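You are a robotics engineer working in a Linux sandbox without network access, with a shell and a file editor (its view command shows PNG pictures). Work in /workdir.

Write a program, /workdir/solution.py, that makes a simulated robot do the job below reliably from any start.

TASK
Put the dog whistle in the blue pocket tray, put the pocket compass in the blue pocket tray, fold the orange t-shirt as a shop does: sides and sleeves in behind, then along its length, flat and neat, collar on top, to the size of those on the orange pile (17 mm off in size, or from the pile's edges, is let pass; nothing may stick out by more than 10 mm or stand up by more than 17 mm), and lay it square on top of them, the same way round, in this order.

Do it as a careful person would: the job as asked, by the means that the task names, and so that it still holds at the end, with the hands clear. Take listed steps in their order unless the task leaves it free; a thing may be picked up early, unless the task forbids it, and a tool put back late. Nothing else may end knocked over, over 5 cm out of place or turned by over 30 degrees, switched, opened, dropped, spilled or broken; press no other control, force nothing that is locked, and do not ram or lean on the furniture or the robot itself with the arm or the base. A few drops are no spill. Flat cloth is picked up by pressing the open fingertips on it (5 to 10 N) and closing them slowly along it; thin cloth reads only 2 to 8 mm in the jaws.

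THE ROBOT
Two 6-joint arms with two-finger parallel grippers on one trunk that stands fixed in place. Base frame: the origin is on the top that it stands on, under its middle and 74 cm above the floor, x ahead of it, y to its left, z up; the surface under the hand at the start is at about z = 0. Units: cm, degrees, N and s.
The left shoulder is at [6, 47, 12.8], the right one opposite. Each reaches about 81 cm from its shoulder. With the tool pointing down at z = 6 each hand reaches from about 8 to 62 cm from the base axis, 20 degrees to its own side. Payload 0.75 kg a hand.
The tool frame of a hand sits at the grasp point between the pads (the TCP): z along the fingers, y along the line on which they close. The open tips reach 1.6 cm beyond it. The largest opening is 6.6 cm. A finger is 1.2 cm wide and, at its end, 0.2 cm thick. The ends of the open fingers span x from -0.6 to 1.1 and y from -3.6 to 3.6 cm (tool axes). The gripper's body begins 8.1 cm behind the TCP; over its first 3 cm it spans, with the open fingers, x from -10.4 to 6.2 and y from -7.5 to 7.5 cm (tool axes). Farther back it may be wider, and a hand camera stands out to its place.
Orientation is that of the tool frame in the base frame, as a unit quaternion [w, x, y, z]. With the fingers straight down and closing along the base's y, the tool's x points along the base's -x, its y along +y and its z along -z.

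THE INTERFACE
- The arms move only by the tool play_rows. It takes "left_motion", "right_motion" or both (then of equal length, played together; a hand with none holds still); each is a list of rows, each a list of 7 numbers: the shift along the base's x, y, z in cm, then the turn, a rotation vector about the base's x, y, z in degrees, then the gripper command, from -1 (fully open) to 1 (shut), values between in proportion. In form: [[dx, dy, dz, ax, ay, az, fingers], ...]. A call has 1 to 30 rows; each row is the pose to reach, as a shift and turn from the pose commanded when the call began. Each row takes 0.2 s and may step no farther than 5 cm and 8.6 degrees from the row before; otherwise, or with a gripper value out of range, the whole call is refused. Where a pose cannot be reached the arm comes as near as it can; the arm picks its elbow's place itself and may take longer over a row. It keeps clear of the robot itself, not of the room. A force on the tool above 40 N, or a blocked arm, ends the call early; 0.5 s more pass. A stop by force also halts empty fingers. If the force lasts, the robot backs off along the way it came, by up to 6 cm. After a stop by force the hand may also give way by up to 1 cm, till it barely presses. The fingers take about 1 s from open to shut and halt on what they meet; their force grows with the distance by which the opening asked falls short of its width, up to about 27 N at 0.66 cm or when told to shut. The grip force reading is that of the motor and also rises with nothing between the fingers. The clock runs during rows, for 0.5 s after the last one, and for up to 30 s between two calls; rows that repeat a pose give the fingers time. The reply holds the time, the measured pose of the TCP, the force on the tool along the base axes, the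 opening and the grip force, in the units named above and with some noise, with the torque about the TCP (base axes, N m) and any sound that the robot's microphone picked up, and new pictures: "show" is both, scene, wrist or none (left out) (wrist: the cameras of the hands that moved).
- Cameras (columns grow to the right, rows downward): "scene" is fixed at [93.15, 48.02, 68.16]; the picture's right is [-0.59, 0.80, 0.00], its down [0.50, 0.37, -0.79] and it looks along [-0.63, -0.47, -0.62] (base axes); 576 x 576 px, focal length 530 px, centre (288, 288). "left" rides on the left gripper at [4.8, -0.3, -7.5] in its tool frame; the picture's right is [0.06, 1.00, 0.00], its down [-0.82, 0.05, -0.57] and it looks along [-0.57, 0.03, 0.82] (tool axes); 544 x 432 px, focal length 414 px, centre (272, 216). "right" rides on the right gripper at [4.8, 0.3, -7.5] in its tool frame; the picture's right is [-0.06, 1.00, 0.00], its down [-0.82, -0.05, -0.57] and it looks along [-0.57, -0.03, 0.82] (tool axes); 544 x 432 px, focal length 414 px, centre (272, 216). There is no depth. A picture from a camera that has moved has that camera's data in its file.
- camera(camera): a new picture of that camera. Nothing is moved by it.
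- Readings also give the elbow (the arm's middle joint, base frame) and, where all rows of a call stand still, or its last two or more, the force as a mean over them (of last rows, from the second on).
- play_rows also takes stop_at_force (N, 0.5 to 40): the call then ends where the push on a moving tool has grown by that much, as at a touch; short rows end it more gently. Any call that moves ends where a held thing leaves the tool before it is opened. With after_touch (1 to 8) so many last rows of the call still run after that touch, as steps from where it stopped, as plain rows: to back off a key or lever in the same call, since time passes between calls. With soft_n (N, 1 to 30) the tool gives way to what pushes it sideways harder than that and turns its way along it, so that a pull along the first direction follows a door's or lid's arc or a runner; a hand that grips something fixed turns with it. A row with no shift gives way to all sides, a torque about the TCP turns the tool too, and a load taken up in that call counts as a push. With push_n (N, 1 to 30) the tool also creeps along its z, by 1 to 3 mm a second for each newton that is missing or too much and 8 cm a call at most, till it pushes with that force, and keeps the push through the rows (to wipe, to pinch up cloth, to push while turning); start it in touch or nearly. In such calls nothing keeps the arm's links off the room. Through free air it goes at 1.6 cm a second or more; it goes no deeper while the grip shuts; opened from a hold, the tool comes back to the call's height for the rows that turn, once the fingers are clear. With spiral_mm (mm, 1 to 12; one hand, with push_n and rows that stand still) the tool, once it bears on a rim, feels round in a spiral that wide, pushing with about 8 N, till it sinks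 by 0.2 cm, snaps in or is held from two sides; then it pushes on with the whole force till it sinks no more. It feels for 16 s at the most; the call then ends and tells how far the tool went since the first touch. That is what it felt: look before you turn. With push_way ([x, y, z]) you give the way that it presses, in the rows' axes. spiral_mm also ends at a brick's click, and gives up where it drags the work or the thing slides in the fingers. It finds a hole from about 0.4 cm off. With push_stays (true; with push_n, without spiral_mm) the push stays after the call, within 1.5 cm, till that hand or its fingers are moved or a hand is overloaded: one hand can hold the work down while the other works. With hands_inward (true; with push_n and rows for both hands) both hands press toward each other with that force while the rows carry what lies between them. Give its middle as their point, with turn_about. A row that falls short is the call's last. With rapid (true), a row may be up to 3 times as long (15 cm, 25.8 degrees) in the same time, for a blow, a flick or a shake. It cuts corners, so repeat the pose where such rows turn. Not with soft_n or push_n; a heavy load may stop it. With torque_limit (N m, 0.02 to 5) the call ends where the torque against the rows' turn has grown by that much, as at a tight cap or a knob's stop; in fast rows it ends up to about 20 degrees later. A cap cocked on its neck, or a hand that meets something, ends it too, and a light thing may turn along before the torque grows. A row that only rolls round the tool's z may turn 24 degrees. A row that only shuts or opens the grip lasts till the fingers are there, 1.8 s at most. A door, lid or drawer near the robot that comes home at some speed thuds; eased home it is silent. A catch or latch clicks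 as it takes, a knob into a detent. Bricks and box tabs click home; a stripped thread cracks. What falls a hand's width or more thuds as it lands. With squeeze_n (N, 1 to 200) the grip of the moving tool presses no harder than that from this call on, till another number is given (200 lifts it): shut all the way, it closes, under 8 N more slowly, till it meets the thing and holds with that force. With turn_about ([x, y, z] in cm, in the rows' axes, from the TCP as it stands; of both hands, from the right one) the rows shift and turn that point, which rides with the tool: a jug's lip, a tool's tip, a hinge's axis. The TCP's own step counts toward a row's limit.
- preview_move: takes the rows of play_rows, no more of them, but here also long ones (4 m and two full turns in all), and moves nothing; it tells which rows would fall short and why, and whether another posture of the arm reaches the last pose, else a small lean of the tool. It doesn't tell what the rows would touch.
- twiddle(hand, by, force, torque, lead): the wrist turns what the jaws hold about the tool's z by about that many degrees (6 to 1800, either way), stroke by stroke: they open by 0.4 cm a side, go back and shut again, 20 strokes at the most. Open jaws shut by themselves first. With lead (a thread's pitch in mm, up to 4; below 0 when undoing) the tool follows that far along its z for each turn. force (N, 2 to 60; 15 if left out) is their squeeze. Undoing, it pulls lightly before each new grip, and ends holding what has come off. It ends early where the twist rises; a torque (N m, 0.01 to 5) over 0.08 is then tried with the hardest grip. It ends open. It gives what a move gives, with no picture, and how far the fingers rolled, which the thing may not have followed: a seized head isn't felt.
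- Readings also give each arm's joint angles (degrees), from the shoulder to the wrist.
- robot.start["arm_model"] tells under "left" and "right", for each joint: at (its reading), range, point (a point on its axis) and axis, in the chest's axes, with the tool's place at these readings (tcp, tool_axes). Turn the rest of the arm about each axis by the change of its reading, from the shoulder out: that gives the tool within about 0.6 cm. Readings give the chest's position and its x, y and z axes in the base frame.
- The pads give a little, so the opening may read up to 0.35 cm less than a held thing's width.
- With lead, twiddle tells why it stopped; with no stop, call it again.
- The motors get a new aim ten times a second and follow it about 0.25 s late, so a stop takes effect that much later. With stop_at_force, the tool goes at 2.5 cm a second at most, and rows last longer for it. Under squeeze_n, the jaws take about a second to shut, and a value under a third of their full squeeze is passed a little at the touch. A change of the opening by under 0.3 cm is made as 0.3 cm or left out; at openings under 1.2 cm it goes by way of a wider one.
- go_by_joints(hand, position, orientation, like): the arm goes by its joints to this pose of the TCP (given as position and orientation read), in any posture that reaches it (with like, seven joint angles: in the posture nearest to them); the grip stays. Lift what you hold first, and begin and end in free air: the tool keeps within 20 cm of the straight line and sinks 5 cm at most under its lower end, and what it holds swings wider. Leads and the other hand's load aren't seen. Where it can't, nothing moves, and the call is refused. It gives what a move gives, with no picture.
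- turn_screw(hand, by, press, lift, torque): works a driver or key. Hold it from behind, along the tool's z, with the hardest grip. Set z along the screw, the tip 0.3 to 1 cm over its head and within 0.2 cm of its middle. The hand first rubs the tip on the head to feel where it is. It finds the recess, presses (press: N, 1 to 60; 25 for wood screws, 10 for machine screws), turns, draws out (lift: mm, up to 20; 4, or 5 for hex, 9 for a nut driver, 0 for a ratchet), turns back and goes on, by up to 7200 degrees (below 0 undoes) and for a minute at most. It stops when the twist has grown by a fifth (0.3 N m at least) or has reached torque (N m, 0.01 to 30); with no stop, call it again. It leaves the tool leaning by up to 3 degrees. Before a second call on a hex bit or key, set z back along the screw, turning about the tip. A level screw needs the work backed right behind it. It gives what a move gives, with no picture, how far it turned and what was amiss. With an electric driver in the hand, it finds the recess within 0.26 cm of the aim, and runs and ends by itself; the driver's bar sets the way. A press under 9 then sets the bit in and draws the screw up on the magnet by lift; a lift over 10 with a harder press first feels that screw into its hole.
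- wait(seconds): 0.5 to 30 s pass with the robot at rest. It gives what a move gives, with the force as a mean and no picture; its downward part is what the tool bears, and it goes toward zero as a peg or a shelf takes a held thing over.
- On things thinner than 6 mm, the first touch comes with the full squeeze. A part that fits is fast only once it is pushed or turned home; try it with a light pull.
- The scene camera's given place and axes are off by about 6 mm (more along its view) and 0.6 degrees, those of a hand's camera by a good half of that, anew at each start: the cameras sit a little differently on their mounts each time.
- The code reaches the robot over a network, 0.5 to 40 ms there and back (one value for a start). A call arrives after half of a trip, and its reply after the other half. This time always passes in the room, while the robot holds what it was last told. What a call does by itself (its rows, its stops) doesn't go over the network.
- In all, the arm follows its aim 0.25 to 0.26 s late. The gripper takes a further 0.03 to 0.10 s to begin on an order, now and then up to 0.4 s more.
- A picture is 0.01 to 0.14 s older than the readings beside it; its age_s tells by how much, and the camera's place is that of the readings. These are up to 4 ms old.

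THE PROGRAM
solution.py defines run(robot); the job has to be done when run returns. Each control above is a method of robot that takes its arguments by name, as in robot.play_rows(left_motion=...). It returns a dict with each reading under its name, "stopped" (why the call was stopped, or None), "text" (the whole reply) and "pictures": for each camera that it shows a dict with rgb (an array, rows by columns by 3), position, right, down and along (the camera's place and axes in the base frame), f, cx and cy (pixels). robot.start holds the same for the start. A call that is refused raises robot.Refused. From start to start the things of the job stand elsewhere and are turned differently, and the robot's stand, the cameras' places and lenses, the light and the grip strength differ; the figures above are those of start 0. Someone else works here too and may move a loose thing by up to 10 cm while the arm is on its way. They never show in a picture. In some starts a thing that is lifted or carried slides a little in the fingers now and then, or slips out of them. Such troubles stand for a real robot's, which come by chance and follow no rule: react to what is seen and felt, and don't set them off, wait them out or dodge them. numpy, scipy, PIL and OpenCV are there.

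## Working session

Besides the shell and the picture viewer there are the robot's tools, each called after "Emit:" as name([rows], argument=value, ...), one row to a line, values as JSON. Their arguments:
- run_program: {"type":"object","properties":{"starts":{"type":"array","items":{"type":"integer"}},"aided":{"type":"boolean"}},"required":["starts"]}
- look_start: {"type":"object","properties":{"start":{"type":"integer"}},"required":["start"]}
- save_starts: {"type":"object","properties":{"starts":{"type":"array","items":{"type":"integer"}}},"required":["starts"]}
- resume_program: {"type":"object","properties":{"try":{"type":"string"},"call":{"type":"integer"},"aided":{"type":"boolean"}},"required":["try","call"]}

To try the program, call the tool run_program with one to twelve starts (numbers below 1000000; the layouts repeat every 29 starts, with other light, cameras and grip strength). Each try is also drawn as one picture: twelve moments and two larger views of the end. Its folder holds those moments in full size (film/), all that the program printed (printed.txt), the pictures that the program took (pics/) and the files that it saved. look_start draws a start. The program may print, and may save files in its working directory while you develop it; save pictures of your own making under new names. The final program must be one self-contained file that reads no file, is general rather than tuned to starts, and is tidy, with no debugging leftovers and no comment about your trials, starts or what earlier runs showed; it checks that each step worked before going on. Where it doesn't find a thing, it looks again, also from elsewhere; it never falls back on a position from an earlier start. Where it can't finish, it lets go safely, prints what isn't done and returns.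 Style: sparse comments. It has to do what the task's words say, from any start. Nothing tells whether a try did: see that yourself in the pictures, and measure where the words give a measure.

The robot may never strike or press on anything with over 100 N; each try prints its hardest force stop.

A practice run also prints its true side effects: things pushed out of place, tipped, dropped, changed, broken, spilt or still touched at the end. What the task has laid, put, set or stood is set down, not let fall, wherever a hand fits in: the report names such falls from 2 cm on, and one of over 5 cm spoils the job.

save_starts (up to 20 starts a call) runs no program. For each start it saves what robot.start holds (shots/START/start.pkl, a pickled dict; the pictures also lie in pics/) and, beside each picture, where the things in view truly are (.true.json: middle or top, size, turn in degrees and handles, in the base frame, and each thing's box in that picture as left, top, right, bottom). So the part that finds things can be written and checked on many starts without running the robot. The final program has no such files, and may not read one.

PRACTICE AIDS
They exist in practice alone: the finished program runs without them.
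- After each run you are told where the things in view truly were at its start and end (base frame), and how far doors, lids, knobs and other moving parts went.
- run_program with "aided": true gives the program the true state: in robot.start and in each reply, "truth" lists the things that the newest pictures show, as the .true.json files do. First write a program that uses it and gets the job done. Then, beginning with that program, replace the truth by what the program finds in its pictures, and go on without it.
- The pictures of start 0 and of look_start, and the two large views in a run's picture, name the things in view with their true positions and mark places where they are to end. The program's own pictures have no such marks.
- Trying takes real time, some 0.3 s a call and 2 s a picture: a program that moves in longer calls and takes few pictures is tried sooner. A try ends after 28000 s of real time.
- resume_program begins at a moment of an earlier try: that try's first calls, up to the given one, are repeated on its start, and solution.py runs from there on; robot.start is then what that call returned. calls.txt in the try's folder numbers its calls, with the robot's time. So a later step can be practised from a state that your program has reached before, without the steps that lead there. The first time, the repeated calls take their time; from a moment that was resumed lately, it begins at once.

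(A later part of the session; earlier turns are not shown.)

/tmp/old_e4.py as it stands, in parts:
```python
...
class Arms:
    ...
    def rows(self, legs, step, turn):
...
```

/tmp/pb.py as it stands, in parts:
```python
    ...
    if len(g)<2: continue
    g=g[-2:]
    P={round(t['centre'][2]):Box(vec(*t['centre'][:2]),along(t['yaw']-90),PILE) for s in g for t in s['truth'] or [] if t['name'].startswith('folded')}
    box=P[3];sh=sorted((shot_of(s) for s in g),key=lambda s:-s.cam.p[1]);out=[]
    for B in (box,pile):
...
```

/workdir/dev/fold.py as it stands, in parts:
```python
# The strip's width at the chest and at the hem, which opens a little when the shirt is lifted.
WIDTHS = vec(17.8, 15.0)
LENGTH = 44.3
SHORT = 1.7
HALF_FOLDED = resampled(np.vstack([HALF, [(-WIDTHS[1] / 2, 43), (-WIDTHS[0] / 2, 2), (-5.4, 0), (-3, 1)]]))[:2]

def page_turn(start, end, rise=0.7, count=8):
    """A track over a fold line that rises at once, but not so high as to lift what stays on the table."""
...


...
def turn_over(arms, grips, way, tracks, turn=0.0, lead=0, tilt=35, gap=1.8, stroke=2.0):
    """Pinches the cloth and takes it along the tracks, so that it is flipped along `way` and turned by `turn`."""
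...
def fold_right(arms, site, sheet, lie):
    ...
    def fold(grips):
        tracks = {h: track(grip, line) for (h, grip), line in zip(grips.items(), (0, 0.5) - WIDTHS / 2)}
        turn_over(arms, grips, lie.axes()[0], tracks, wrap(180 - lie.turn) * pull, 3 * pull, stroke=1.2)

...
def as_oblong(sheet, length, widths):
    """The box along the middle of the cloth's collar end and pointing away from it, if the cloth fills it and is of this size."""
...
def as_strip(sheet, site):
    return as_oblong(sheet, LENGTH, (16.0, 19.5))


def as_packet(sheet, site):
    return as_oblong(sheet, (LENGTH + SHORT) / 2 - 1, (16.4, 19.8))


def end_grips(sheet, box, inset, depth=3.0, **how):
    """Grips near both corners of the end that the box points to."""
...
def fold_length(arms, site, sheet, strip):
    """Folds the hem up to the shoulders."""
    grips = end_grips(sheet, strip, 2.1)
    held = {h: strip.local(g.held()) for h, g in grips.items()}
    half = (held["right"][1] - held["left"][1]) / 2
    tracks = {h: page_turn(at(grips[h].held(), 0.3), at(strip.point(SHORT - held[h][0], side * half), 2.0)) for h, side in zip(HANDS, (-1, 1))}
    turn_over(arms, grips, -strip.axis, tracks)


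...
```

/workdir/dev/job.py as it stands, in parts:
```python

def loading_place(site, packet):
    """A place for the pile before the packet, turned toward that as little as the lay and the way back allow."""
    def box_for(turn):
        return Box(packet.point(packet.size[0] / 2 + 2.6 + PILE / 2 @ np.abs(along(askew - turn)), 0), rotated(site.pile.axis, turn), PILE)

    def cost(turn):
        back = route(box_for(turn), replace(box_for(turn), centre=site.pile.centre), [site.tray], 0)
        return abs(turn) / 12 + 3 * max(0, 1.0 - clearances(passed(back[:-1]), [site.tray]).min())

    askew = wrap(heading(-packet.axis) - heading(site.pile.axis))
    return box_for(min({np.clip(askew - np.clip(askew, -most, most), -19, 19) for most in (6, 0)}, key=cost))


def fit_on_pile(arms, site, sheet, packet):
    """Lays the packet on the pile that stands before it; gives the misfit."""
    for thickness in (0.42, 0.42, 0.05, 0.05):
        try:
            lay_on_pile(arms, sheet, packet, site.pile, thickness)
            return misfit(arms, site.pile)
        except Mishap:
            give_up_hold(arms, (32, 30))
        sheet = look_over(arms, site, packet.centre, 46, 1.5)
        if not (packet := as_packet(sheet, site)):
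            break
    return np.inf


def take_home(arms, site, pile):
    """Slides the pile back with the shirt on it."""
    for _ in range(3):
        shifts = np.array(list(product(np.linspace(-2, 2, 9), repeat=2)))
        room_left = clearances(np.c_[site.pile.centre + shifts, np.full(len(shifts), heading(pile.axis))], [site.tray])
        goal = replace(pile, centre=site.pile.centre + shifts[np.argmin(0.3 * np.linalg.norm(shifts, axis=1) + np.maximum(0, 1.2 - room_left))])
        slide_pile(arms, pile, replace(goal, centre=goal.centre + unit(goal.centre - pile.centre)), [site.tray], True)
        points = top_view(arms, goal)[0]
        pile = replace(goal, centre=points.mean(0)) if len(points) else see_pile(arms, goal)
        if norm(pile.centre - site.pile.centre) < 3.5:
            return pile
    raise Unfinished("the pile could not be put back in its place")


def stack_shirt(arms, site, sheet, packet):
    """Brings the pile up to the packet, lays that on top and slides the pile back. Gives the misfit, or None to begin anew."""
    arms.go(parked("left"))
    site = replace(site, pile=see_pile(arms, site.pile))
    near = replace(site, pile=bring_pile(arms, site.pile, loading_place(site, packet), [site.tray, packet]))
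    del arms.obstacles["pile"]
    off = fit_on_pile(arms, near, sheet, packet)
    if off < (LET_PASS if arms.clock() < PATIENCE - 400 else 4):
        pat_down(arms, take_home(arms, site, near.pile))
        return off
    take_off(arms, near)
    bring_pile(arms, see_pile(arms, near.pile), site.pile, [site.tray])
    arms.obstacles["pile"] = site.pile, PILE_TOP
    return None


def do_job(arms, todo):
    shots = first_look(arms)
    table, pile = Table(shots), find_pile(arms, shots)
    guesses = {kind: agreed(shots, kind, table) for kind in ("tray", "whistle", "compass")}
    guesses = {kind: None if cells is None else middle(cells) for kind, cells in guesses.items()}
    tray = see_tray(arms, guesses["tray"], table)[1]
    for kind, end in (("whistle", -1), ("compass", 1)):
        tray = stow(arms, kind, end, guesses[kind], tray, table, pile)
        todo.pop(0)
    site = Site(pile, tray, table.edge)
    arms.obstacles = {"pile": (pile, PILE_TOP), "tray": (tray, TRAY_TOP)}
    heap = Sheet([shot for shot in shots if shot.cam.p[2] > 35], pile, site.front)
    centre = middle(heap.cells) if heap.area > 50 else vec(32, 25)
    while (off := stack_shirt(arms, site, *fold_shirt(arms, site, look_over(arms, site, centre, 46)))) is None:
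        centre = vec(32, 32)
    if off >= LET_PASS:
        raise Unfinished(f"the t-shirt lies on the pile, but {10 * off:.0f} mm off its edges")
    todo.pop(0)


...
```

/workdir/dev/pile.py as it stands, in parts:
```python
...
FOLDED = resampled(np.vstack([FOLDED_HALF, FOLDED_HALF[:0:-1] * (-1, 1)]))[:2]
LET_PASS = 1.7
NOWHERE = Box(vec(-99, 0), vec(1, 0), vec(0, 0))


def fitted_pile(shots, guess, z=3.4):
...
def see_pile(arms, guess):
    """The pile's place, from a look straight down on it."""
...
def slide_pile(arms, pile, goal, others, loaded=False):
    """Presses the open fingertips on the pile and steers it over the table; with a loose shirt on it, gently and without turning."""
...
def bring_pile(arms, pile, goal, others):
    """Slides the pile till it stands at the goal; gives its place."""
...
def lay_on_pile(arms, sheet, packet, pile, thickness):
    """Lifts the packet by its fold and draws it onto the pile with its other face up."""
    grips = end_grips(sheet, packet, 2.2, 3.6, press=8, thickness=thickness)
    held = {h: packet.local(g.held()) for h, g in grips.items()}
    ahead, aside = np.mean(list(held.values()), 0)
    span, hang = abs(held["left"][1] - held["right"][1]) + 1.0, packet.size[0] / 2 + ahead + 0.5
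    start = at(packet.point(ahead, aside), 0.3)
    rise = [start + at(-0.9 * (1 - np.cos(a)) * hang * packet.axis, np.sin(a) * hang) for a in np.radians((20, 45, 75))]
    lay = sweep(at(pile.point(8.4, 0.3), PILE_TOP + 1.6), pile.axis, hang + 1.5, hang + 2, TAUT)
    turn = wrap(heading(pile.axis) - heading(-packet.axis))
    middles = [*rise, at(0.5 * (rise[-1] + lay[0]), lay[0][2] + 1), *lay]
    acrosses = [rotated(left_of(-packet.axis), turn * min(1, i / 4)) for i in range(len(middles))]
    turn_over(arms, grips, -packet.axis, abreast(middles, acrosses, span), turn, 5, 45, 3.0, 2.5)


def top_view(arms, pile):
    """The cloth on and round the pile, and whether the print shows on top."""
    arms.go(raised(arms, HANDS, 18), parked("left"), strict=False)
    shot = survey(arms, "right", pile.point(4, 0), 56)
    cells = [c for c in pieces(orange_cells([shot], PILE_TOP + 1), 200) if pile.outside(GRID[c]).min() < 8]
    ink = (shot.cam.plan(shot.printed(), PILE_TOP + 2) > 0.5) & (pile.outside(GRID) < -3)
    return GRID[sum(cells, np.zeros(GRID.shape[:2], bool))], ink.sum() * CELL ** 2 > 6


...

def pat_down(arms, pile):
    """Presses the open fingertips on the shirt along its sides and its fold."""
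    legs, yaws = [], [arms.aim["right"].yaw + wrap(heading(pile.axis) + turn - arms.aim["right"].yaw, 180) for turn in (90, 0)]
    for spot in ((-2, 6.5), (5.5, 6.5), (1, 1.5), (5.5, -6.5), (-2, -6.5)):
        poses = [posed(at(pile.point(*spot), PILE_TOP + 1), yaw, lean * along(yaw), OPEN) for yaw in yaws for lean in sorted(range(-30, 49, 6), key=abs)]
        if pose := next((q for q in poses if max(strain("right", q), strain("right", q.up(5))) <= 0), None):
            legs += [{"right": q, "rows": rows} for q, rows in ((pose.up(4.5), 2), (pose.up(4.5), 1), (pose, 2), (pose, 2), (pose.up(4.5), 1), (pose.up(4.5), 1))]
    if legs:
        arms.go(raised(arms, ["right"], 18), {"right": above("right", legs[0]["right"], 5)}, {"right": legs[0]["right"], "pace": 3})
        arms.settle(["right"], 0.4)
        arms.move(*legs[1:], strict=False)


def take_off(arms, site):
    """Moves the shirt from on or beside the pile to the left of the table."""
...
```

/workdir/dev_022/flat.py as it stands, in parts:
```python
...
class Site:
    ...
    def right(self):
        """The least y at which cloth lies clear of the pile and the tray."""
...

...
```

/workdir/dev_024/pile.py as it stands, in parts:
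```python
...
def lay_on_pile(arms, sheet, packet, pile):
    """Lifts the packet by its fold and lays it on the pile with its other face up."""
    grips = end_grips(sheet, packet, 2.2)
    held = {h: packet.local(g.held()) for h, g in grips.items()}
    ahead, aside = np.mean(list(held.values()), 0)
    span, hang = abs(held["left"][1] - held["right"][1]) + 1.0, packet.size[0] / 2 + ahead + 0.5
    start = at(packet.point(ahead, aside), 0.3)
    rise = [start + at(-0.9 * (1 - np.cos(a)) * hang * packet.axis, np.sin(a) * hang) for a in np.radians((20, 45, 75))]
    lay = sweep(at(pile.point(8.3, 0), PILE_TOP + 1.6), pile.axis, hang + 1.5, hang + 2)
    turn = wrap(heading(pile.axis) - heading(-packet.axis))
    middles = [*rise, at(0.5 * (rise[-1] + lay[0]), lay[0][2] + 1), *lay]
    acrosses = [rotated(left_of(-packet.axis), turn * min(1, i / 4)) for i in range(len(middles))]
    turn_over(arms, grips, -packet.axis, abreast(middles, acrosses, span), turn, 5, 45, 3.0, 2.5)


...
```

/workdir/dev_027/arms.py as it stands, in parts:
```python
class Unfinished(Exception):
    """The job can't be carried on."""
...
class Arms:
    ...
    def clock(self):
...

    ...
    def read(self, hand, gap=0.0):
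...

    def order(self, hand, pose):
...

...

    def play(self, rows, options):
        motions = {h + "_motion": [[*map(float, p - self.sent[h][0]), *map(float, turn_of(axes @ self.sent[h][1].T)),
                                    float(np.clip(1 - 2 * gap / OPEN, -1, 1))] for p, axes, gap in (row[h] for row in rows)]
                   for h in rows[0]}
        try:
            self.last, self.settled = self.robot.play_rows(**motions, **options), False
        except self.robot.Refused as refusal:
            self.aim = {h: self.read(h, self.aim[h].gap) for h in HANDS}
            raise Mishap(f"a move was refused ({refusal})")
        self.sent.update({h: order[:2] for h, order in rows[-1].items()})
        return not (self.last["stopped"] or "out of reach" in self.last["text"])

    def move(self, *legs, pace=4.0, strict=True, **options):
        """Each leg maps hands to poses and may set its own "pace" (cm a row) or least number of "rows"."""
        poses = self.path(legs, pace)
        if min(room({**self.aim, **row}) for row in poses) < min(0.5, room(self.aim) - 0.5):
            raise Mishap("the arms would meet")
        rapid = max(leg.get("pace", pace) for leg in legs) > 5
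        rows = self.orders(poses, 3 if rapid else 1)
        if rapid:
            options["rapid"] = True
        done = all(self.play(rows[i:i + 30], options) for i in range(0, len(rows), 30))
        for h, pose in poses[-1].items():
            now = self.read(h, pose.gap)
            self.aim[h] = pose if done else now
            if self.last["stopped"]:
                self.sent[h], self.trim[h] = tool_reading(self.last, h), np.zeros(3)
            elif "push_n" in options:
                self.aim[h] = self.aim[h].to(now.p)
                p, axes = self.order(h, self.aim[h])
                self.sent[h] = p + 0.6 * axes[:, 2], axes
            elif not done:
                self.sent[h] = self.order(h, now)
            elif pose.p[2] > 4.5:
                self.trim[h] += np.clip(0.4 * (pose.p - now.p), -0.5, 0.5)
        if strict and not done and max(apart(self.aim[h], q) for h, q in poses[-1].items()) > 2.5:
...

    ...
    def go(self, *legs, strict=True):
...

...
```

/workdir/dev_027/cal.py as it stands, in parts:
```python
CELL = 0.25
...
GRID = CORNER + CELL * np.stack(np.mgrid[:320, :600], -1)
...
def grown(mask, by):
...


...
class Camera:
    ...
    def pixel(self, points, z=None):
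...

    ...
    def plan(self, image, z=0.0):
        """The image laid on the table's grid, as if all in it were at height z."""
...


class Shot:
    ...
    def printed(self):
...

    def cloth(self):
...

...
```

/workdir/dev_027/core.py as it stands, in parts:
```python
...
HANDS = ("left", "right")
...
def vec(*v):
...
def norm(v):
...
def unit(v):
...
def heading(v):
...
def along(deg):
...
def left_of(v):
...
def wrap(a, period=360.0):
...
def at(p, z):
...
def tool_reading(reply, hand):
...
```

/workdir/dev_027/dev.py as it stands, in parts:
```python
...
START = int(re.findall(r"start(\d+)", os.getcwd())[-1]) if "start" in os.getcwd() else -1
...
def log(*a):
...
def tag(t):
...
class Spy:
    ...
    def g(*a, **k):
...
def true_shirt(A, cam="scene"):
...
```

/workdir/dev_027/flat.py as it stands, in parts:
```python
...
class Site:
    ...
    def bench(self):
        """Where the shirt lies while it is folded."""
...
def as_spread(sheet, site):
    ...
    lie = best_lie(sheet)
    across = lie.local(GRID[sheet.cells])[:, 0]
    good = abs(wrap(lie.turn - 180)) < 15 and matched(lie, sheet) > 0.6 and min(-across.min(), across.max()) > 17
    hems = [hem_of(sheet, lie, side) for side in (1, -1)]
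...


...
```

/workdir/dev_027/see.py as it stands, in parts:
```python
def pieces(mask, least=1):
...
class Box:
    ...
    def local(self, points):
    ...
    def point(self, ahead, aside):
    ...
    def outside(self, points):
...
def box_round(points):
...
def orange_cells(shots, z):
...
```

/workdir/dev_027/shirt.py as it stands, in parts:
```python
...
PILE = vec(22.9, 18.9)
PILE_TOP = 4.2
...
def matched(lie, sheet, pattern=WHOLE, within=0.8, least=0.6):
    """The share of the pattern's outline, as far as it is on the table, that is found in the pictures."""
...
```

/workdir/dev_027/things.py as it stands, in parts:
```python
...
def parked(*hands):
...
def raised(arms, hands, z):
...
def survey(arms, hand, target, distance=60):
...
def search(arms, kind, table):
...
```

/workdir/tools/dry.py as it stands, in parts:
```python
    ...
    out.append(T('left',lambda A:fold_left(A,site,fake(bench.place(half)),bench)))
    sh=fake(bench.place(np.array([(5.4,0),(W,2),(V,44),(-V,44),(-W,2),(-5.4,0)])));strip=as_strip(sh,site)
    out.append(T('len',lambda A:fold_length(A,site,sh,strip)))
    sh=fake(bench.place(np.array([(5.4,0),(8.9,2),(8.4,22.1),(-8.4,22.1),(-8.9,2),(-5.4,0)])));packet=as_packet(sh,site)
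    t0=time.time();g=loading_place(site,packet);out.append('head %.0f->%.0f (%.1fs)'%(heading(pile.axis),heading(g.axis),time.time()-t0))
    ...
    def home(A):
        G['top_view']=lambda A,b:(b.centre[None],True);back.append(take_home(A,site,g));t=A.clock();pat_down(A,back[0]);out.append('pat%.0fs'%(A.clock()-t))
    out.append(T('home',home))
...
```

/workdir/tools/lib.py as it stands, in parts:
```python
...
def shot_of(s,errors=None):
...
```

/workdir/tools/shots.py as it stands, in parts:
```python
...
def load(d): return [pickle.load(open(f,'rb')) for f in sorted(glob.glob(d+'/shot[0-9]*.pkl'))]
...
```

```bash
cd /workdir; sed -i 's/g=g\[-2:\]/g=g[:2]/; s/box=P\[3\];/box=P[3];P.setdefault(1,box);/' /tmp/pb.py; OMP_NUM_THREADS=1 python /tmp/pb.py
```

```text
027_start29 seen-true [ -0.0   0.1   0.0] lower [ -1.0  -0.1  -3.0] true frame [  9.8   9.5] seen frame [  9.7   9.6] misfit 1.4
027_start30 seen-true [  0.2  -0.1   0.0] lower [ -1.0  -0.4  -2.0] true frame [  9.1   9.8] seen frame [  9.2   9.7] misfit 0.2
027_start31 seen-true [  0.3  -0.1   1.0] lower [ -1.0   0.0  -2.0] true frame [  9.9  10.8] seen frame [ 10.0  10.6] misfit 1.4
027_start32 seen-true [  0.2   0.1  -1.0] lower [ -1.0  -0.4  -3.0] true frame [ 10.4   9.4] seen frame [ 10.2   9.6] misfit 0.7
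027_start34 seen-true [  0.5   0.2   1.0] lower [ -1.0   0.2  -3.0] true frame [  9.7  10.0] seen frame [  9.4  10.1] misfit 0.6
027_start37 seen-true [  0.7  -0.2   0.0] lower [ -0.7  -0.2  -3.0] true frame [ 10.1  10.1] seen frame [ 10.2   9.9] misfit 1.3
027_start38 seen-true [  0.4  -0.5  -1.0] lower [ -1.0  -0.4  -3.0] true frame [  9.1  10.1] seen frame [  9.6   9.6] misfit 0.2
027_start39 seen-true [  0.4  -0.6  -1.0] lower [ -1.2  -0.6  -3.0] true frame [ 10.1   9.9] seen frame [ 10.6   9.3] misfit 1.2
027_start40 seen-true [  0.9  -0.5   0.0] lower [ -1.1  -0.5  -3.0] true frame [  9.2   9.9] seen frame [  9.8   9.3] misfit 1.2
027_start41 seen-true [  0.6   0.1  -1.0] lower [ -0.8  -0.3  -3.0] true frame [ 10.5   9.7] seen frame [ 10.3   9.8] misfit 1.2
027_start49 seen-true [ -0.1   0.0  -2.0] lower [ -1.2  -0.6  -3.0] true frame [ 10.9   9.7] seen frame [ 10.7   9.8] misfit 1.4
027_start56 seen-true [ -0.3  -0.2  -1.0] lower [ -1.3  -0.8  -3.0] true frame [ 10.0  10.3] seen frame [ 10.0  10.2] misfit 1.2
028_start44 seen-true [  0.1  -0.7   1.0] lower [ -0.4  -1.8  -2.0] true frame [  8.6  11.0] seen frame [  9.3  10.2] misfit 0.6
028_start45 seen-true [  0.2  -0.7   0.0] lower [ -0.7  -0.9  -3.0] true frame [  8.7  11.4] seen frame [  9.4  10.7] misfit 1.2
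028_start46 seen-true [  0.2  -0.6   0.0] lower [ -0.0  -0.6  -3.0] true frame [  9.6  10.5] seen frame [ 10.2  10.0] misfit 0.8
028_start50 seen-true [ -0.3  -0.1  -1.0] lower [ -0.7  -0.5  -3.0] true frame [ 10.3  10.5] seen frame [ 10.4  10.5] misfit 1.7
028_start51 seen-true [  0.7  -0.1  -1.0] lower [ -1.2  -0.9  -3.0] true frame [  9.9  10.1] seen frame [  9.9  10.1] misfit 0.8
028_start52 seen-true [  0.4  -0.4   0.0] lower [ -1.1  -0.5  -2.0] true frame [  9.3  10.3] seen frame [  9.8   9.9] misfit 0.1
028_start53 seen-true [ -0.3   0.2   1.0] lower [ -1.0  -0.1  -2.0] true frame [ 10.9   9.2] seen frame [ 10.8   9.3] misfit 1.3
028_start54 seen-true [  0.3  -0.0   0.0] lower [ -1.3  -0.8  -2.0] true frame [ 10.6  10.4] seen frame [ 10.6  10.5] misfit 2.1
028_start55 seen-true [  0.1   0.2   0.0] lower [ -0.7   0.9   0.0] true frame [ 10.8   9.6] seen frame [ 10.6   9.8] misfit 1.4
[  0.2  -0.2  -0.2  -0.9  -0.4  -2.6   9.9  10.1  10.0   9.9] [  0.3   0.3   0.8   0.3   0.5   0.7   0.7   0.5   0.5   0.4]
```

```bash
cd /workdir; cat > /tmp/pc.py <<'E'
exec(open('/workdir/tools/lib.py').read())
np.set_printoptions(precision=2,suppress=True,linewidth=200,formatter={'float':lambda v:'%5.2f'%v})
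R=[];ims=[]
for r in ('027','028'):
  for d in sorted(glob.glob(f'/workdir/runs/{r}_start*')):
    S=load(d);g=[s for s in S if s['tag']=='bring1' and s['cam']!='scene']
    if not g: continue
    s=g[-1];t=shot_of(s)
    P=lambda s:{round(t['centre'][2]):Box(vec(*t['centre'][:2]),along(t['yaw']-90),PILE) for t in s['truth'] or [] if t['name'].startswith('folded')}
    box=P(s)[3];f=fitted_pile([t],box)
    after=[P(x)[3] for x in S if x['tag']=='piled' and 3 in P(x)]
    ink=(t.cam.plan(t.printed()&grown(t.cloth(),-2),PILE_TOP)>0.5)&(box.outside(GRID)<-1)
    q=box.local(GRID[ink]);duck=pieces(ink)[0];dq=box.local(GRID[duck])
    row=[*box.local(f.centre),wrap(heading(f.axis)-heading(box.axis)),*q.mean(0),len(q)/16,*dq.mean(0),len(dq)/16,*(box.local(after[0].centre) if after else (0,0))]
    R.append(row);print(d[-11:],np.array(row),t.cam.p)
    if len(ims)<8:
        a,b=np.meshgrid(np.arange(13.5,-14,-.1),np.arange(12.5,-12.5,-.1),indexing='ij');G=box.centre+a[...,None]*box.axis+b[...,None]*left_of(box.axis)
        ims.append(cv2.remap(t.rgb,*np.moveaxis(t.cam.pixel(G,4.2).astype(np.float32),-1,0),cv2.INTER_CUBIC))
print(np.mean(R,0));print(np.std(R,0))
contact(ims,'/workdir/view/a.png',4,None,['']*len(ims))
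E
OMP_NUM_THREADS=1 python /tmp/pc.py
```

```text
027_start29 [-0.00  0.13 -0.12  4.49  1.19 18.81  4.49  1.19 18.81  0.00  0.00] [20.10 -0.42 42.64]
027_start30 [ 0.37 -0.12 -0.05  4.90  0.92 17.75  4.90  0.92 17.75  0.20  0.00] [20.86 -1.40 43.17]
027_start31 [ 0.34 -0.07  0.76  4.90  1.04 18.25  4.90  1.04 18.25  0.00  0.00] [21.24  0.35 43.48]
027_start32 [ 0.41 -0.04  0.32  4.93  1.09 18.88  4.93  1.09 18.88  0.20 -0.10] [20.86  0.10 43.67]
027_start34 [ 0.58  0.30 -0.34  5.11  1.44 16.75  5.11  1.44 16.75  0.09  0.11] [20.62  1.04 43.84]
027_start37 [ 0.65 -0.29  0.55  5.13  0.93 18.12  5.13  0.93 18.12 -0.09 -0.11] [21.20  0.58 43.13]
027_start38 [ 0.73 -0.53 -0.55  5.29  0.54 16.00  5.29  0.54 16.00  0.30 -0.01] [22.92 -4.78 43.22]
027_start39 [ 0.31 -0.64 -0.70  4.93  0.29 18.88  4.93  0.29 18.88  0.00  0.00] [20.03 -2.48 43.69]
027_start40 [ 0.87 -0.55 -0.12  5.45  0.50 17.50  5.45  0.50 17.50  0.00  0.00] [21.41 -2.18 43.62]
027_start41 [ 0.94 -0.01 -0.68  5.48  1.24 19.06  5.48  1.24 19.06  0.31 -0.06] [21.63 -0.65 43.37]
027_start49 [ 0.29 -0.18  0.68  4.83  0.94 19.06  4.83  0.94 19.06  0.40 -0.21] [19.79 -1.43 43.53]
027_start56 [ 0.02 -0.32  0.58  4.59  0.77 18.94  4.59  0.77 18.94  0.29 -0.12] [20.33 -1.28 43.67]
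028_start43 [-0.08 -0.25 -1.12  4.53  0.79 18.94  4.53  0.79 18.94  0.00  0.00] [20.07  0.87 42.96]
028_start44 [ 0.46 -0.70  0.90  4.99  0.90 18.69  4.99  0.90 18.69  0.30 -0.03] [20.47 -2.42 43.35]
028_start45 [ 0.32 -0.66  0.18  4.89  0.80 16.62  4.89  0.80 16.62  0.10  0.01] [19.54 -0.91 43.31]
028_start46 [ 0.32 -0.54 -0.02  4.81  0.73 19.69  4.81  0.73 19.69  0.10  0.02] [19.27  0.56 42.57]
028_start50 [ 0.04  0.02  0.26  4.57  1.10 17.62  4.57  1.10 17.62  0.30  0.11] [20.89  1.45 43.23]
028_start51 [ 0.86 -0.19  0.12  5.41  0.88 19.06  5.41  0.88 19.06  0.19 -0.12] [19.85 -0.65 43.74]
028_start52 [ 0.71 -0.44 -0.06  5.31  0.62 18.12  5.31  0.62 18.12  0.30 -0.01] [21.52  1.63 42.86]
028_start53 [-0.30  0.13  0.44  4.28  1.19 19.25  4.28  1.19 19.25  0.00  0.00] [21.18 -1.65 43.73]
028_start54 [ 0.40 -0.09  0.39  4.97  0.99 18.62  4.97  0.99 18.62  0.10 -0.01] [20.01 -0.32 44.18]
028_start55 [ 0.07  0.22  0.39  4.60  1.18 16.62  4.60  1.18 16.62  0.00  0.00] [20.09  1.64 43.48]
[ 0.38 -0.22  0.08  4.93  0.91 18.24  4.93  0.91 18.24  0.14 -0.02]
[ 0.32  0.29  0.51  0.32  0.27  0.98  0.32  0.27  0.98  0.14  0.07]
```

```bash
cd /workdir/runs; for d in 028_start*; do echo "$d $(grep ' fold_right ' $d/log.txt | sed 's/.*Lie/Lie/' | tr '\n' ' ') | $(grep ' right_edge ' $d/log.txt | sed 's/.*Lie/Lie/' | uniq | tr '\n' ' ') | $(grep ' as_strip ' $d/log.txt | sed 's/.*-> //' | tr '\n' ' ')"; done; cd ..; OMP_NUM_THREADS=1 python tools/marks.py 028 44,45,46,50,51,52,53,54,55 strip
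```

```text
028_start42 Lie([54.2  3.2] 179) -> None  | Lie([56.1 -3.4] 176) -> (-7.3 -7.4)  | Box([35.9 -0.5] 177 [44.3 17.1]) 
028_start43 Lie([55.9  5.2] 180) -> None  | Lie([56.1 -0.6] 178) -> (-8.4 -7.9)  | Box([34.6  1.3] 174 [44.3 17.3]) 
028_start44 Lie([56.7  8.8] -178) -> None  | Lie([55.9 -1.8] 179) -> (-8.0 -7.7)  | Box([33.6 -1.7] 179 [43.6 17. ]) 
028_start45 Lie([56.7  4.2] -180) -> None  | Lie([56.3 -3. ] 178) -> (-6.8 -6.9)  | Box([34.  -0.7] 180 [44. 17.]) 
028_start46 Lie([56.  12.6] -178) -> None  | Lie([55.2 -0.2] -180) -> (-8.6 -7.5)  | Box([33.3  0.5] 176 [43.6 17.5]) 
028_start47  |  | 
028_start50 Lie([55.5 10.7] -179) -> None  | Lie([56.9 -1.9] 177) -> (-7.9 -7.4)  | Box([34.9 -0.2] 175 [44.1 18.1]) 
028_start51 Lie([55.1 13.6] -175) -> None  | Lie([56.4 -1.1] 180) -> (-7.7 -7.4)  | Box([34.1 -0.4] -180 [43.3 18.3]) 
028_start52 Lie([56.9 13.6] -179) -> None  | Lie([57.  -0.2] 178) -> (-8.4 -7.6)  | Box([35.3  0.3] 174 [44.3 17.3]) 
028_start53 Lie([56.   3.1] -180) -> None  | Lie([56.6 -1.8] 179) -> (-8.0 -7.2)  | Box([34.9 -0.7] 176 [43.6 17.3]) 
028_start54 Lie([55.8  9.3] 177) -> None  | Lie([57.2 -0.1] -179) -> (-8.0 -7.8)  | Box([35.3  0. ] 179 [43.6 17.5]) 
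028_start55 Lie([55.8 14.4] -176) -> None Lie([55.6 12.6] -177) -> None  | Lie([57.2 -3.5] 176) -> (-6.1 -7.0) Lie([56.8 -0. ] 180) -> (-8.3 -7.1)  | Box([34.5 -0. ] 176 [43.5 17.8]) 
028_start44
   strip  H [-19.8   1.6] [-20.8   0.3] S [ 12.1   3.5] [ 10.5  -4.6] N [ 21.0  -0.4] [43.6 17. ]
028_start45
   strip  H [-19.6   1.7] [-21.2   0.5] S [ 11.6   3.7] [ 12.2  -3.5] N [ 21.2  -1.6] [44. 17.]
028_start46
   strip  H [-19.2   0.6] [-21.2  -1.8] S [ 12.1   5.4] [ 14.4  -2.2] N [ 21.4  -0.2] [43.6 17.5]
028_start50
   strip  H [-19.7   1.4] [-19.7  -1.1] S [ 14.2   3.9] [ 13.9  -1.9] N [ 22.0  -0.3] [44.1 18.1]
028_start51
   strip  H [-17.6   2.4] [-21.9   0.9] S [ 12.0   4.5] [ 13.6  -1.9] N [ 20.6  -1.0] [43.3 18.3]
028_start52
   strip  H [-20.0   2.4] [-23.4  -0.7] S [ 13.1   3.7] [ 14.6   2.2] N [ 19.1  -1.1] [44.3 17.3]
028_start53
   strip  H [-19.2   2.1] [-19.0  -0.2] S [ 15.4   3.8] [ 12.1  -2.4] N [ 21.9   0.1] [43.6 17.3]
028_start54
   strip  H [-19.3   0.4] [-20.7  -2.0] S [ 13.3   1.5] [ 10.5  -3.3] N [ 21.2  -0.7] [43.6 17.5]
028_start55
   strip  H [-18.5   2.4] [-21.4  -0.3] S [ 14.7   1.8] [ 14.3  -1.7] N [ 21.4  -0.3] [43.5 17.8]
```

```bash
cd /workdir; cp -r dev dev_028; python - <<'E'
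import re
def sub(f,a,b):
    s=open('dev/'+f).read(); assert s.count(a)==1,(f,a,s.count(a)); open('dev/'+f,'w').write(s.replace(a,b))
sub('arms.py','''        self.sent.update({h: order[:2] for h, order in rows[-1].items()})
        return not (self.last["stopped"] or "out of reach" in self.last["text"])
''','''        self.sent.update({h: order[:2] for h, order in rows[-1].items()})
        behind = max(norm(tool_reading(self.last, h)[0] - self.sent[h][0]) for h in rows[-1])
        return not (self.last["stopped"] or "out of reach" in self.last["text"] and behind > behind_most)
''')
sub('arms.py','''    def play(self, rows, options):
''','''    def play(self, rows, options, behind_most=0.0):
''')
sub('arms.py','''        done = all(self.play(rows[i:i + 30], options) for i in range(0, len(rows), 30))
''','''        done = all(self.play(rows[i:i + 30], options, 4.0 * (i + 30 < len(rows))) for i in range(0, len(rows), 30))
''')
sub('flat.py','matched(lie, sheet) > 0.6 and min(-across','matched(lie, sheet) > 0.56 and min(-across')
sub('fold.py','''WIDTHS = vec(17.8, 15.0)
LENGTH = 44.3
SHORT = 1.7
''','''WIDTHS = vec(17.4, 14.9)
LENGTH = 43.6
SHORT = 2.1
''')
sub('fold.py','(0, 0.5) - WIDTHS / 2','(-0.7, 0.5) - WIDTHS / 2')
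sub('fold.py','as_oblong(sheet, LENGTH, (16.0, 19.5))','as_oblong(sheet, LENGTH, (15.7, 19.3))')
sub('fold.py','as_oblong(sheet, (LENGTH + SHORT) / 2 - 1, (16.4, 19.8))','as_oblong(sheet, (LENGTH + SHORT) / 2 - 1, (15.7, 19.5))')
sub('fold.py','''    """Folds the hem up to the shoulders."""
    grips = end_grips(sheet, strip, 2.1)
    held = {h: strip.local(g.held()) for h, g in grips.items()}
    half = (held["right"][1] - held["left"][1]) / 2
    tracks = {h: page_turn(at(grips[h].held(), 0.3), at(strip.point(SHORT - held[h][0], side * half), 2.0)) for h, side in zip(HANDS, (-1, 1))}
    turn_over(arms, grips, -strip.axis, tracks)
''','''    """Folds the hem up to the shoulders; a strip that hangs far over the table's edge is drawn in first."""
    grips = end_grips(sheet, strip, 2.1)
    held = {h: strip.local(g.held()) for h, g in grips.items()}
    half = (held["right"][1] - held["left"][1]) / 2
    too_far = strip.point(-strip.size[0] / 2, 0)[0] - max(53.8, site.front + 4.8)
    pull = too_far > 1
    goal = replace(strip, centre=strip.point(too_far * pull, 0))
    tracks = {h: [at(grips[h].held(), 2.3)] * int(pull)
              + page_turn(at(goal.point(*held[h]), 0.3), at(goal.point(SHORT - held[h][0], side * half), 2.0))
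              for h, side in zip(HANDS, (-1, 1))}
    turn_over(arms, grips, -strip.axis, tracks, lead=2 * pull)
''')
s=open('dev/pile.py').read()
i,j=s.index('def top_view'),s.index('def pat_down')
s=s[:i]+'''def top_view(arms, pile, aside=0.0):
    """The cloth on and round the pile, and whether the print shows on top."""
    arms.go(raised(arms, HANDS, 18), parked("left"), strict=False)
    shot = survey(arms, "right", pile.point(3, aside), 55)
    cells = [c for c in pieces(orange_cells([shot], PILE_TOP + 0.8), 200) if pile.outside(GRID[c]).min() < 8]
    ink = (shot.cam.plan(shot.printed(), PILE_TOP + 2) > 0.5) & (pile.outside(GRID) < -3)
    return GRID[sum(cells, np.zeros(GRID.shape[:2], bool))], ink.sum() * CELL ** 2 > 6


def misfit(arms, pile):
    """By how much the shirt is too large, too far over the pile's edges or sticking out; each side is seen from above it."""
    halves = []
    for side in (1, -1):
        points, printed = top_view(arms, pile, 8 * side)
        if not printed or not len(points):
            return np.inf
        half = pile.local(points) * (1, side)
        halves.append(half[half[:, 1] > 0])
    cloth = np.vstack([halves[0], halves[1] * (1, -1), (0, 0)])
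    edges = [[half[np.abs(half[:, 0] - ahead) < 0.5, 1].max(initial=0) for ahead in range(-8, 10)] for half in halves]
    sticking_out = max(max(edge) - np.median(edge) for edge in edges)
    return max(*(np.abs(cloth).max(0) - PILE / 2 - LET_PASS + 0.2), *(np.ptp(cloth, axis=0) - PILE - LET_PASS), sticking_out - STICK_OUT)


'''+s[j:]
s=s.replace('LET_PASS = 1.7\n','LET_PASS = 1.7\nSTICK_OUT = 1.0\n').replace('pile.point(8.4, 0.3)','pile.point(8.3, 0)')
open('dev/pile.py','w').write(s)
sub('job.py','''    for thickness in (0.42, 0.42, 0.05, 0.05):
        try:
            lay_on_pile(arms, sheet, packet, site.pile, thickness)
            return misfit(arms, site.pile)
''','''    target = replace(site.pile, centre=site.pile.point(0, DRIFT))
    for thickness in (0.42, 0.42, 0.05, 0.05):
        try:
            lay_on_pile(arms, sheet, packet, target, thickness)
            return misfit(arms, target)
''')
sub('job.py','''

def loading_place''','''

# Sliding the pile home draws the shirt on it this far to the right.
DRIFT = 0.65


def loading_place''')
sub('job.py','goal.centre + unit(goal.centre - pile.centre))','goal.centre + 0.5 * unit(goal.centre - pile.centre))')
s=open('dev/job.py').read()
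i,j=s.index('def stack_shirt'),s.index('def do_job')
s=s[:i]+'''def stack_shirt(arms, site, sheet, packet):
    """Brings the pile up to the packet, lays that on top and slides the pile back. Gives the misfit, or None to begin anew."""
    arms.go(parked("left"))
    pile = see_pile(arms, site.pile)
    if norm(pile.centre - site.pile.centre) > 3:
        site = replace(site, pile=pile)
    near = replace(site, pile=bring_pile(arms, pile, loading_place(site, packet), [site.tray, packet]))
    del arms.obstacles["pile"]
    slack = 0.0 if arms.clock() < PATIENCE - 400 else 2.5
    if fit_on_pile(arms, near, sheet, packet) < slack:
        pile = take_home(arms, site, near.pile)
        pat_down(arms, pile)
        if (off := misfit(arms, pile)) < slack + DOUBT:
            return off
        slide_pile(arms, pile, near.pile, [site.tray], True)
    take_off(arms, near)
    bring_pile(arms, see_pile(arms, near.pile), site.pile, [site.tray])
    arms.obstacles["pile"] = site.pile, PILE_TOP
    return None


'''+s[j:]
s=s.replace('''    if off >= LET_PASS:
        raise Unfinished(f"the t-shirt lies on the pile, but {10 * off:.0f} mm off its edges")''','''    if off >= DOUBT:
        raise Unfinished(f"the t-shirt lies on the pile, but {10 * off:.0f} mm farther out than is let pass")''').replace('DRIFT = 0.65\n','DRIFT = 0.65\nDOUBT = 0.3\n')
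open('dev/job.py','w').write(s)
open('dev/exp.py','w').write('''

PATIENCE = 1100
_misfit, _pat = misfit, pat_down
BACK, FORCED = [], []


def misfit(A, pile):
    name = 'back' if BACK else 'piled'
    BACK.clear()
    tag(name)
    r = _misfit(A, pile)
    log('* stereo', name)
    true_shirt(A, None)
    tag('after')
    if START == 59 and name == 'back' and not FORCED and A.clock() < 500:
        FORCED.append(1)
        return 1.0
    return r


def pat_down(A, pile):
    true_shirt(A, None)
    _pat(A, pile)
    BACK.append(1)
''')
E
sed -i "/T('tuck'/d" tools/dry.py; cat tools/build.sh; cat tools/mock2.py | head -40
```

```text
#!/bin/bash
cd /workdir; cat $(for f in "$@"; do echo dev/$f.py; done) > solution.py; python3 -c "import ast;ast.parse(open('solution.py').read())"; date
"""Dry run of the cloth steps on made-up outlines: exec'd with G = solution globals."""
import sys, os, runpy, numpy as np, cv2
sys.path.insert(0,'/workdir/tools')
from mock import Mock
k=int(sys.argv[1]) if len(sys.argv)>1 else 0
os.makedirs(f'/tmp/m/start{k}',exist_ok=True); os.chdir(f'/tmp/m/start{k}')
G={'__name__':'sol'}; exec(open('/workdir/solution.py').read(),G); globals().update({a:b for a,b in G.items() if a!='__name__'})
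G['Calibration'].fit=lambda *a:None
G['state']=lambda *a:None
def fake(poly,ink=20):
    s=Sheet.__new__(Sheet); m=np.zeros(GRID.shape[:2],np.uint8)
    cv2.fillPoly(m,[np.int32(np.round((poly-CORNER)/CELL))[:,::-1]],1)
    s.cells=m>0; s.points,s.normals,_=resampled(poly); s.ink=np.tile(poly.mean(0),(ink*16,1)); s.gaps=np.array([[-99,0.]]); s.front=61; s.area=m.sum()*CELL**2
    return s
FULL=np.vstack([HALF,HALF[-2:0:-1]*(-1,1)])
def fresh(): return Arms(Spy(Mock(k,G)))
```

```bash
cd /workdir; cat > /tmp/pm.py <<'E'
exec(open('/workdir/tools/lib.py').read())
np.set_printoptions(precision=1,suppress=True,linewidth=200,formatter={'float':lambda v:'%5.1f'%v})
def nums(s): return np.array([float(x) for x in s.split()])
def parts(shots,pile):
    halves=[]
    for shot,side in zip(shots,(1,-1)):
        cells = [c for c in pieces(orange_cells([shot], PILE_TOP + 0.8), 200) if pile.outside(GRID[c]).min() < 8]
        half = pile.local(GRID[sum(cells, np.zeros(GRID.shape[:2], bool))]) * (1, side);halves.append(half[half[:,1]>0])
    cloth = np.vstack([halves[0], halves[1] * (1, -1), (0, 0)])
    edges = [[half[np.abs(half[:, 0] - ahead) < 0.5, 1].max(initial=0) for ahead in range(-8, 10)] for half in halves]
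    return np.array([*(np.abs(cloth).max(0) - PILE / 2 - LET_PASS + 0.2), *(np.ptp(cloth, axis=0) - PILE - LET_PASS),*(max(edge) - np.median(edge)-1 for edge in edges)]),cloth
for r in ('027','028'):
  for d in sorted(glob.glob(f'/workdir/runs/{r}_start*')):
    L=open(d+'/log.txt').read().split('\n')
    i=[l for l in L if ' misfit ' in l]
    if not i: continue
    m=re.search(r'Box\(\[([^]]*)\] (-?\d+) \[([^]]*)\]\) -> (\S+)',i[-1]);pile=Box(nums(m[1]),along(float(m[2])),PILE)
    m=re.search(r'-> Box\(\[([^]]*)\] (-?\d+) ',[l for l in L if ' take_home ' in l][-1]);home=Box(nums(m[1]),along(float(m[2])),PILE)
    S=load(d);line=d[-11:]
    for name,box in (('piled',replace(pile,centre=pile.point(0,0.3*(r=='028')))),('back',home)):
        g=[s for s in S if s['tag']==name and s['cam']!='scene'];g=g[:2] if name=='piled' else g[-2:]
        sh=sorted((shot_of(s) for s in g),key=lambda s:-s.cam.p[1]);p,cloth=parts(sh,box)
        line+=f' | {name} {p}'
        if name=='back':
            P={round(t['centre'][2]):Box(vec(*t['centre'][:2]),along(t['yaw']-90),PILE) for s in g for t in s['truth'] or [] if t['name'].startswith('folded')}
            b=box_round(cloth);line+=f' true-box {box.local(P[3].centre)} {wrap(heading(P[3].axis)-heading(box.axis)):.0f} rect {wrap(heading(b.axis),90):.0f}'
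    print(line)
E
OMP_NUM_THREADS=1 python /tmp/pm.py
```

```text
027_start29 | piled [ -0.1  -1.3  -1.3  -1.4  -0.4  -0.6] | back [ -0.9  -1.1  -1.3  -1.0  -0.4  -0.6] true-box [  0.7  -0.1] 0 rect -0
027_start30 | piled [ -1.1  -1.3  -2.3  -1.8  -0.8  -0.8] | back [ -1.3  -1.6  -2.3  -2.0  -0.7  -0.6] true-box [  0.3   0.4] 1 rect -0
027_start31 | piled [ -2.1  -0.5  -2.9  -0.2  -0.7  -0.3] | back [ -2.0  -0.6  -2.7  -0.5  -0.6  -0.3] true-box [ -0.5   0.2] 0 rect 4
027_start32 | piled [ -1.5  -0.9  -2.3  -1.1  -0.6  -0.8] | back [ -1.0  -1.0  -1.9  -0.8  -0.5  -0.5] true-box [ -0.0  -0.1] 0 rect 2
027_start34 | piled [ -2.0  -0.9  -2.7  -1.2  -0.6  -0.5] | back [ -1.5  -1.0  -2.2  -0.7  -0.5  -0.3] true-box [ -0.5   0.5] -2 rect -1
027_start37 | piled [ -1.8  -0.7  -2.6  -0.5  -0.5  -0.7] | back [ -1.9  -0.6  -2.7  -0.6  -0.1  -0.8] true-box [ -0.7   0.4] 0 rect -0
027_start38 | piled [ -2.1  -1.5  -3.1  -1.8  -0.8  -1.0] | back [ -1.1  -1.0  -2.3  -0.7  -0.4  -0.5] true-box [ -0.5   1.1] 2 rect 5
027_start39 | piled [ -0.8  -0.4  -2.0  -0.7  -0.4  -0.8] | back [ -0.7  -0.7  -1.7  -0.9  -0.7  -0.3] true-box [  0.3   0.3] 1 rect 2
027_start40 | piled [ -0.3  -1.4  -1.5  -1.8  -0.2  -0.8] | back [ -0.8  -1.4  -1.4  -1.8  -0.4  -0.8] true-box [ -0.1   0.5] 0 rect 1
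027_start41 | piled [ -1.8  -0.7  -2.6  -0.6  -0.0  -0.9] | back [ -1.5  -1.0  -2.3  -0.8  -0.3  -0.9] true-box [ -0.5  -0.3] 1 rect 1
027_start49 | piled [ -1.9  -0.3  -2.8  -0.3  -0.3  -0.8] | back [ -1.2  -0.7  -2.2  -0.8  -0.6  -0.7] true-box [ -0.1  -0.5] 2 rect 2
027_start56 | piled [ -2.1  -0.7  -2.9  -0.4  -0.0  -0.1] | back [ -1.5  -0.5  -2.1  -0.1  -0.1  -0.3] true-box [  0.2   0.8] -6 rect -5
028_start44 | piled [ -1.2  -0.5  -2.4  -1.2  -0.8  -0.6] | back [ -1.7  -0.5  -2.2  -0.0  -0.7   0.1] true-box [ -1.0   1.2] -2 rect -2
028_start45 | piled [ -1.8  -0.0  -2.5  -0.7  -0.7  -0.0] | back [ -1.8  -0.7  -2.4  -0.5  -0.8   0.0] true-box [ -0.5   1.2] 0 rect 3
028_start46 | piled [ -1.6  -0.9  -2.0  -0.7  -0.7  -0.9] | back [ -1.4  -1.2  -2.0  -1.3  -0.8  -0.6] true-box [ -1.2   0.6] -1 rect 2
028_start50 | piled [ -1.5  -0.3  -2.2  -0.0  -0.6  -0.6] | back [ -1.7  -0.6  -2.2  -0.5  -0.7  -0.3] true-box [ -0.1   0.2] 1 rect 1
028_start51 | piled [ -1.6  -0.7  -2.2  -0.8  -0.6  -0.4] | back [ -1.2  -0.9  -1.9  -0.5  -0.6  -0.6] true-box [ -1.3   0.1] 0 rect -0
028_start52 | piled [ -1.7  -0.8  -2.3  -1.0  -0.5  -0.8] | back [ -1.6  -1.4  -2.4  -1.9  -0.5  -0.8] true-box [ -0.4   0.5] 1 rect -2
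028_start53 | piled [ -1.6  -0.6  -2.1  -0.7  -0.5  -0.8] | back [ -1.2  -1.2  -2.0  -1.3  -0.6  -0.9] true-box [ -0.1  -0.7] -1 rect -0
028_start54 | piled [ -0.8  -0.3  -1.7   0.3  -0.4  -0.3] | back [ -1.3  -0.1  -1.6   0.4  -0.7  -0.1] true-box [ -0.0  -0.1] 0 rect 0
028_start55 | piled [ -1.7  -0.7  -2.4  -0.2  -0.5  -0.4] | back [ -1.4  -1.1  -2.2  -1.3  -0.7  -0.5] true-box [ -0.1  -0.3] 1 rect 1
```

```bash
cd /workdir; python - <<'E'
def sub(f,a,b):
    s=open('dev/'+f).read(); assert s.count(a)==1,(f,a,s.count(a)); open('dev/'+f,'w').write(s.replace(a,b))
sub('job.py','DOUBT = 0.3\n','')
sub('job.py','slack = 0.0 if','allowed = -0.1 if')
sub('job.py','packet) < slack:','packet) < allowed:')
sub('job.py','< slack + DOUBT:','< allowed:')
sub('job.py','if off >= DOUBT:','if off > 0:')
sub('job.py','but {10 * off:.0f} mm farther out than is let pass','but {10 * off:.1f} mm farther out than is let pass')
sub('arms.py','options, behind_most=0.0):\n','options, may_trail=0.0):\n        """Plays one call; false if it was stopped, or fell short and ended farther off than `may_trail`."""\n')
sub('arms.py','behind > behind_most','behind > may_trail')
s=open('tools/dry.py').read()
s=s.replace("(W,2),(V,44),(-V,44),(-W,2),(-5.4,0)])));strip","(W,2),(V,43.6),(-V,43.6),(-W,2),(-5.4,0)]))+(1.8,0));strip").replace("(-8.9,2),(-5.4,0)])));packet","(-8.9,2),(-5.4,0)]))+(min(1,max(53.8,site.front+4.8)-bench.top[0]),0));packet")
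s=s.replace("G['top_view']=lambda A,b:","G['top_view']=lambda A,b,*a:")
open('tools/dry.py','w').write(s)
E
tools/build.sh core cal arms see things shirt cloth flat fold pile job dev exp; (OMP_NUM_THREADS=1 python tools/dry.py 0 13,23,4 x > /tmp/d1.txt 2>&1 &  OMP_NUM_THREADS=1 python tools/dry.py 0 12,7,28 x > /tmp/d2.txt 2>&1; wait); cat /tmp/d1.txt /tmp/d2.txt | cut -c1-300
```

```text
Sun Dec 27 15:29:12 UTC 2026
13 ends clear 0.5 1.2 shift [0. 0.] left:strain5 head -5->-5 (1.7s) pat13s
23 ends clear 1.5 0.6 shift [0. 0.] head 18->0 (1.7s) pat18s
12 ends clear 1.9 1.5 shift [0.  1.5] head -24->-6 (1.0s) pat12s
7 ends clear 1.7 3.6 shift [0. 0.] head -30->-11 (0.8s) pat14s
28 ends clear 1.5 2.1 shift [0. 0.] head -2->-2 (0.9s) pat14s
```

```bash
cd /workdir; df -h /workdir | tail -1; du -sh runs
```

```text
/dev/vda        252G  8.4G   73G  11% /
6.6G	runs
```

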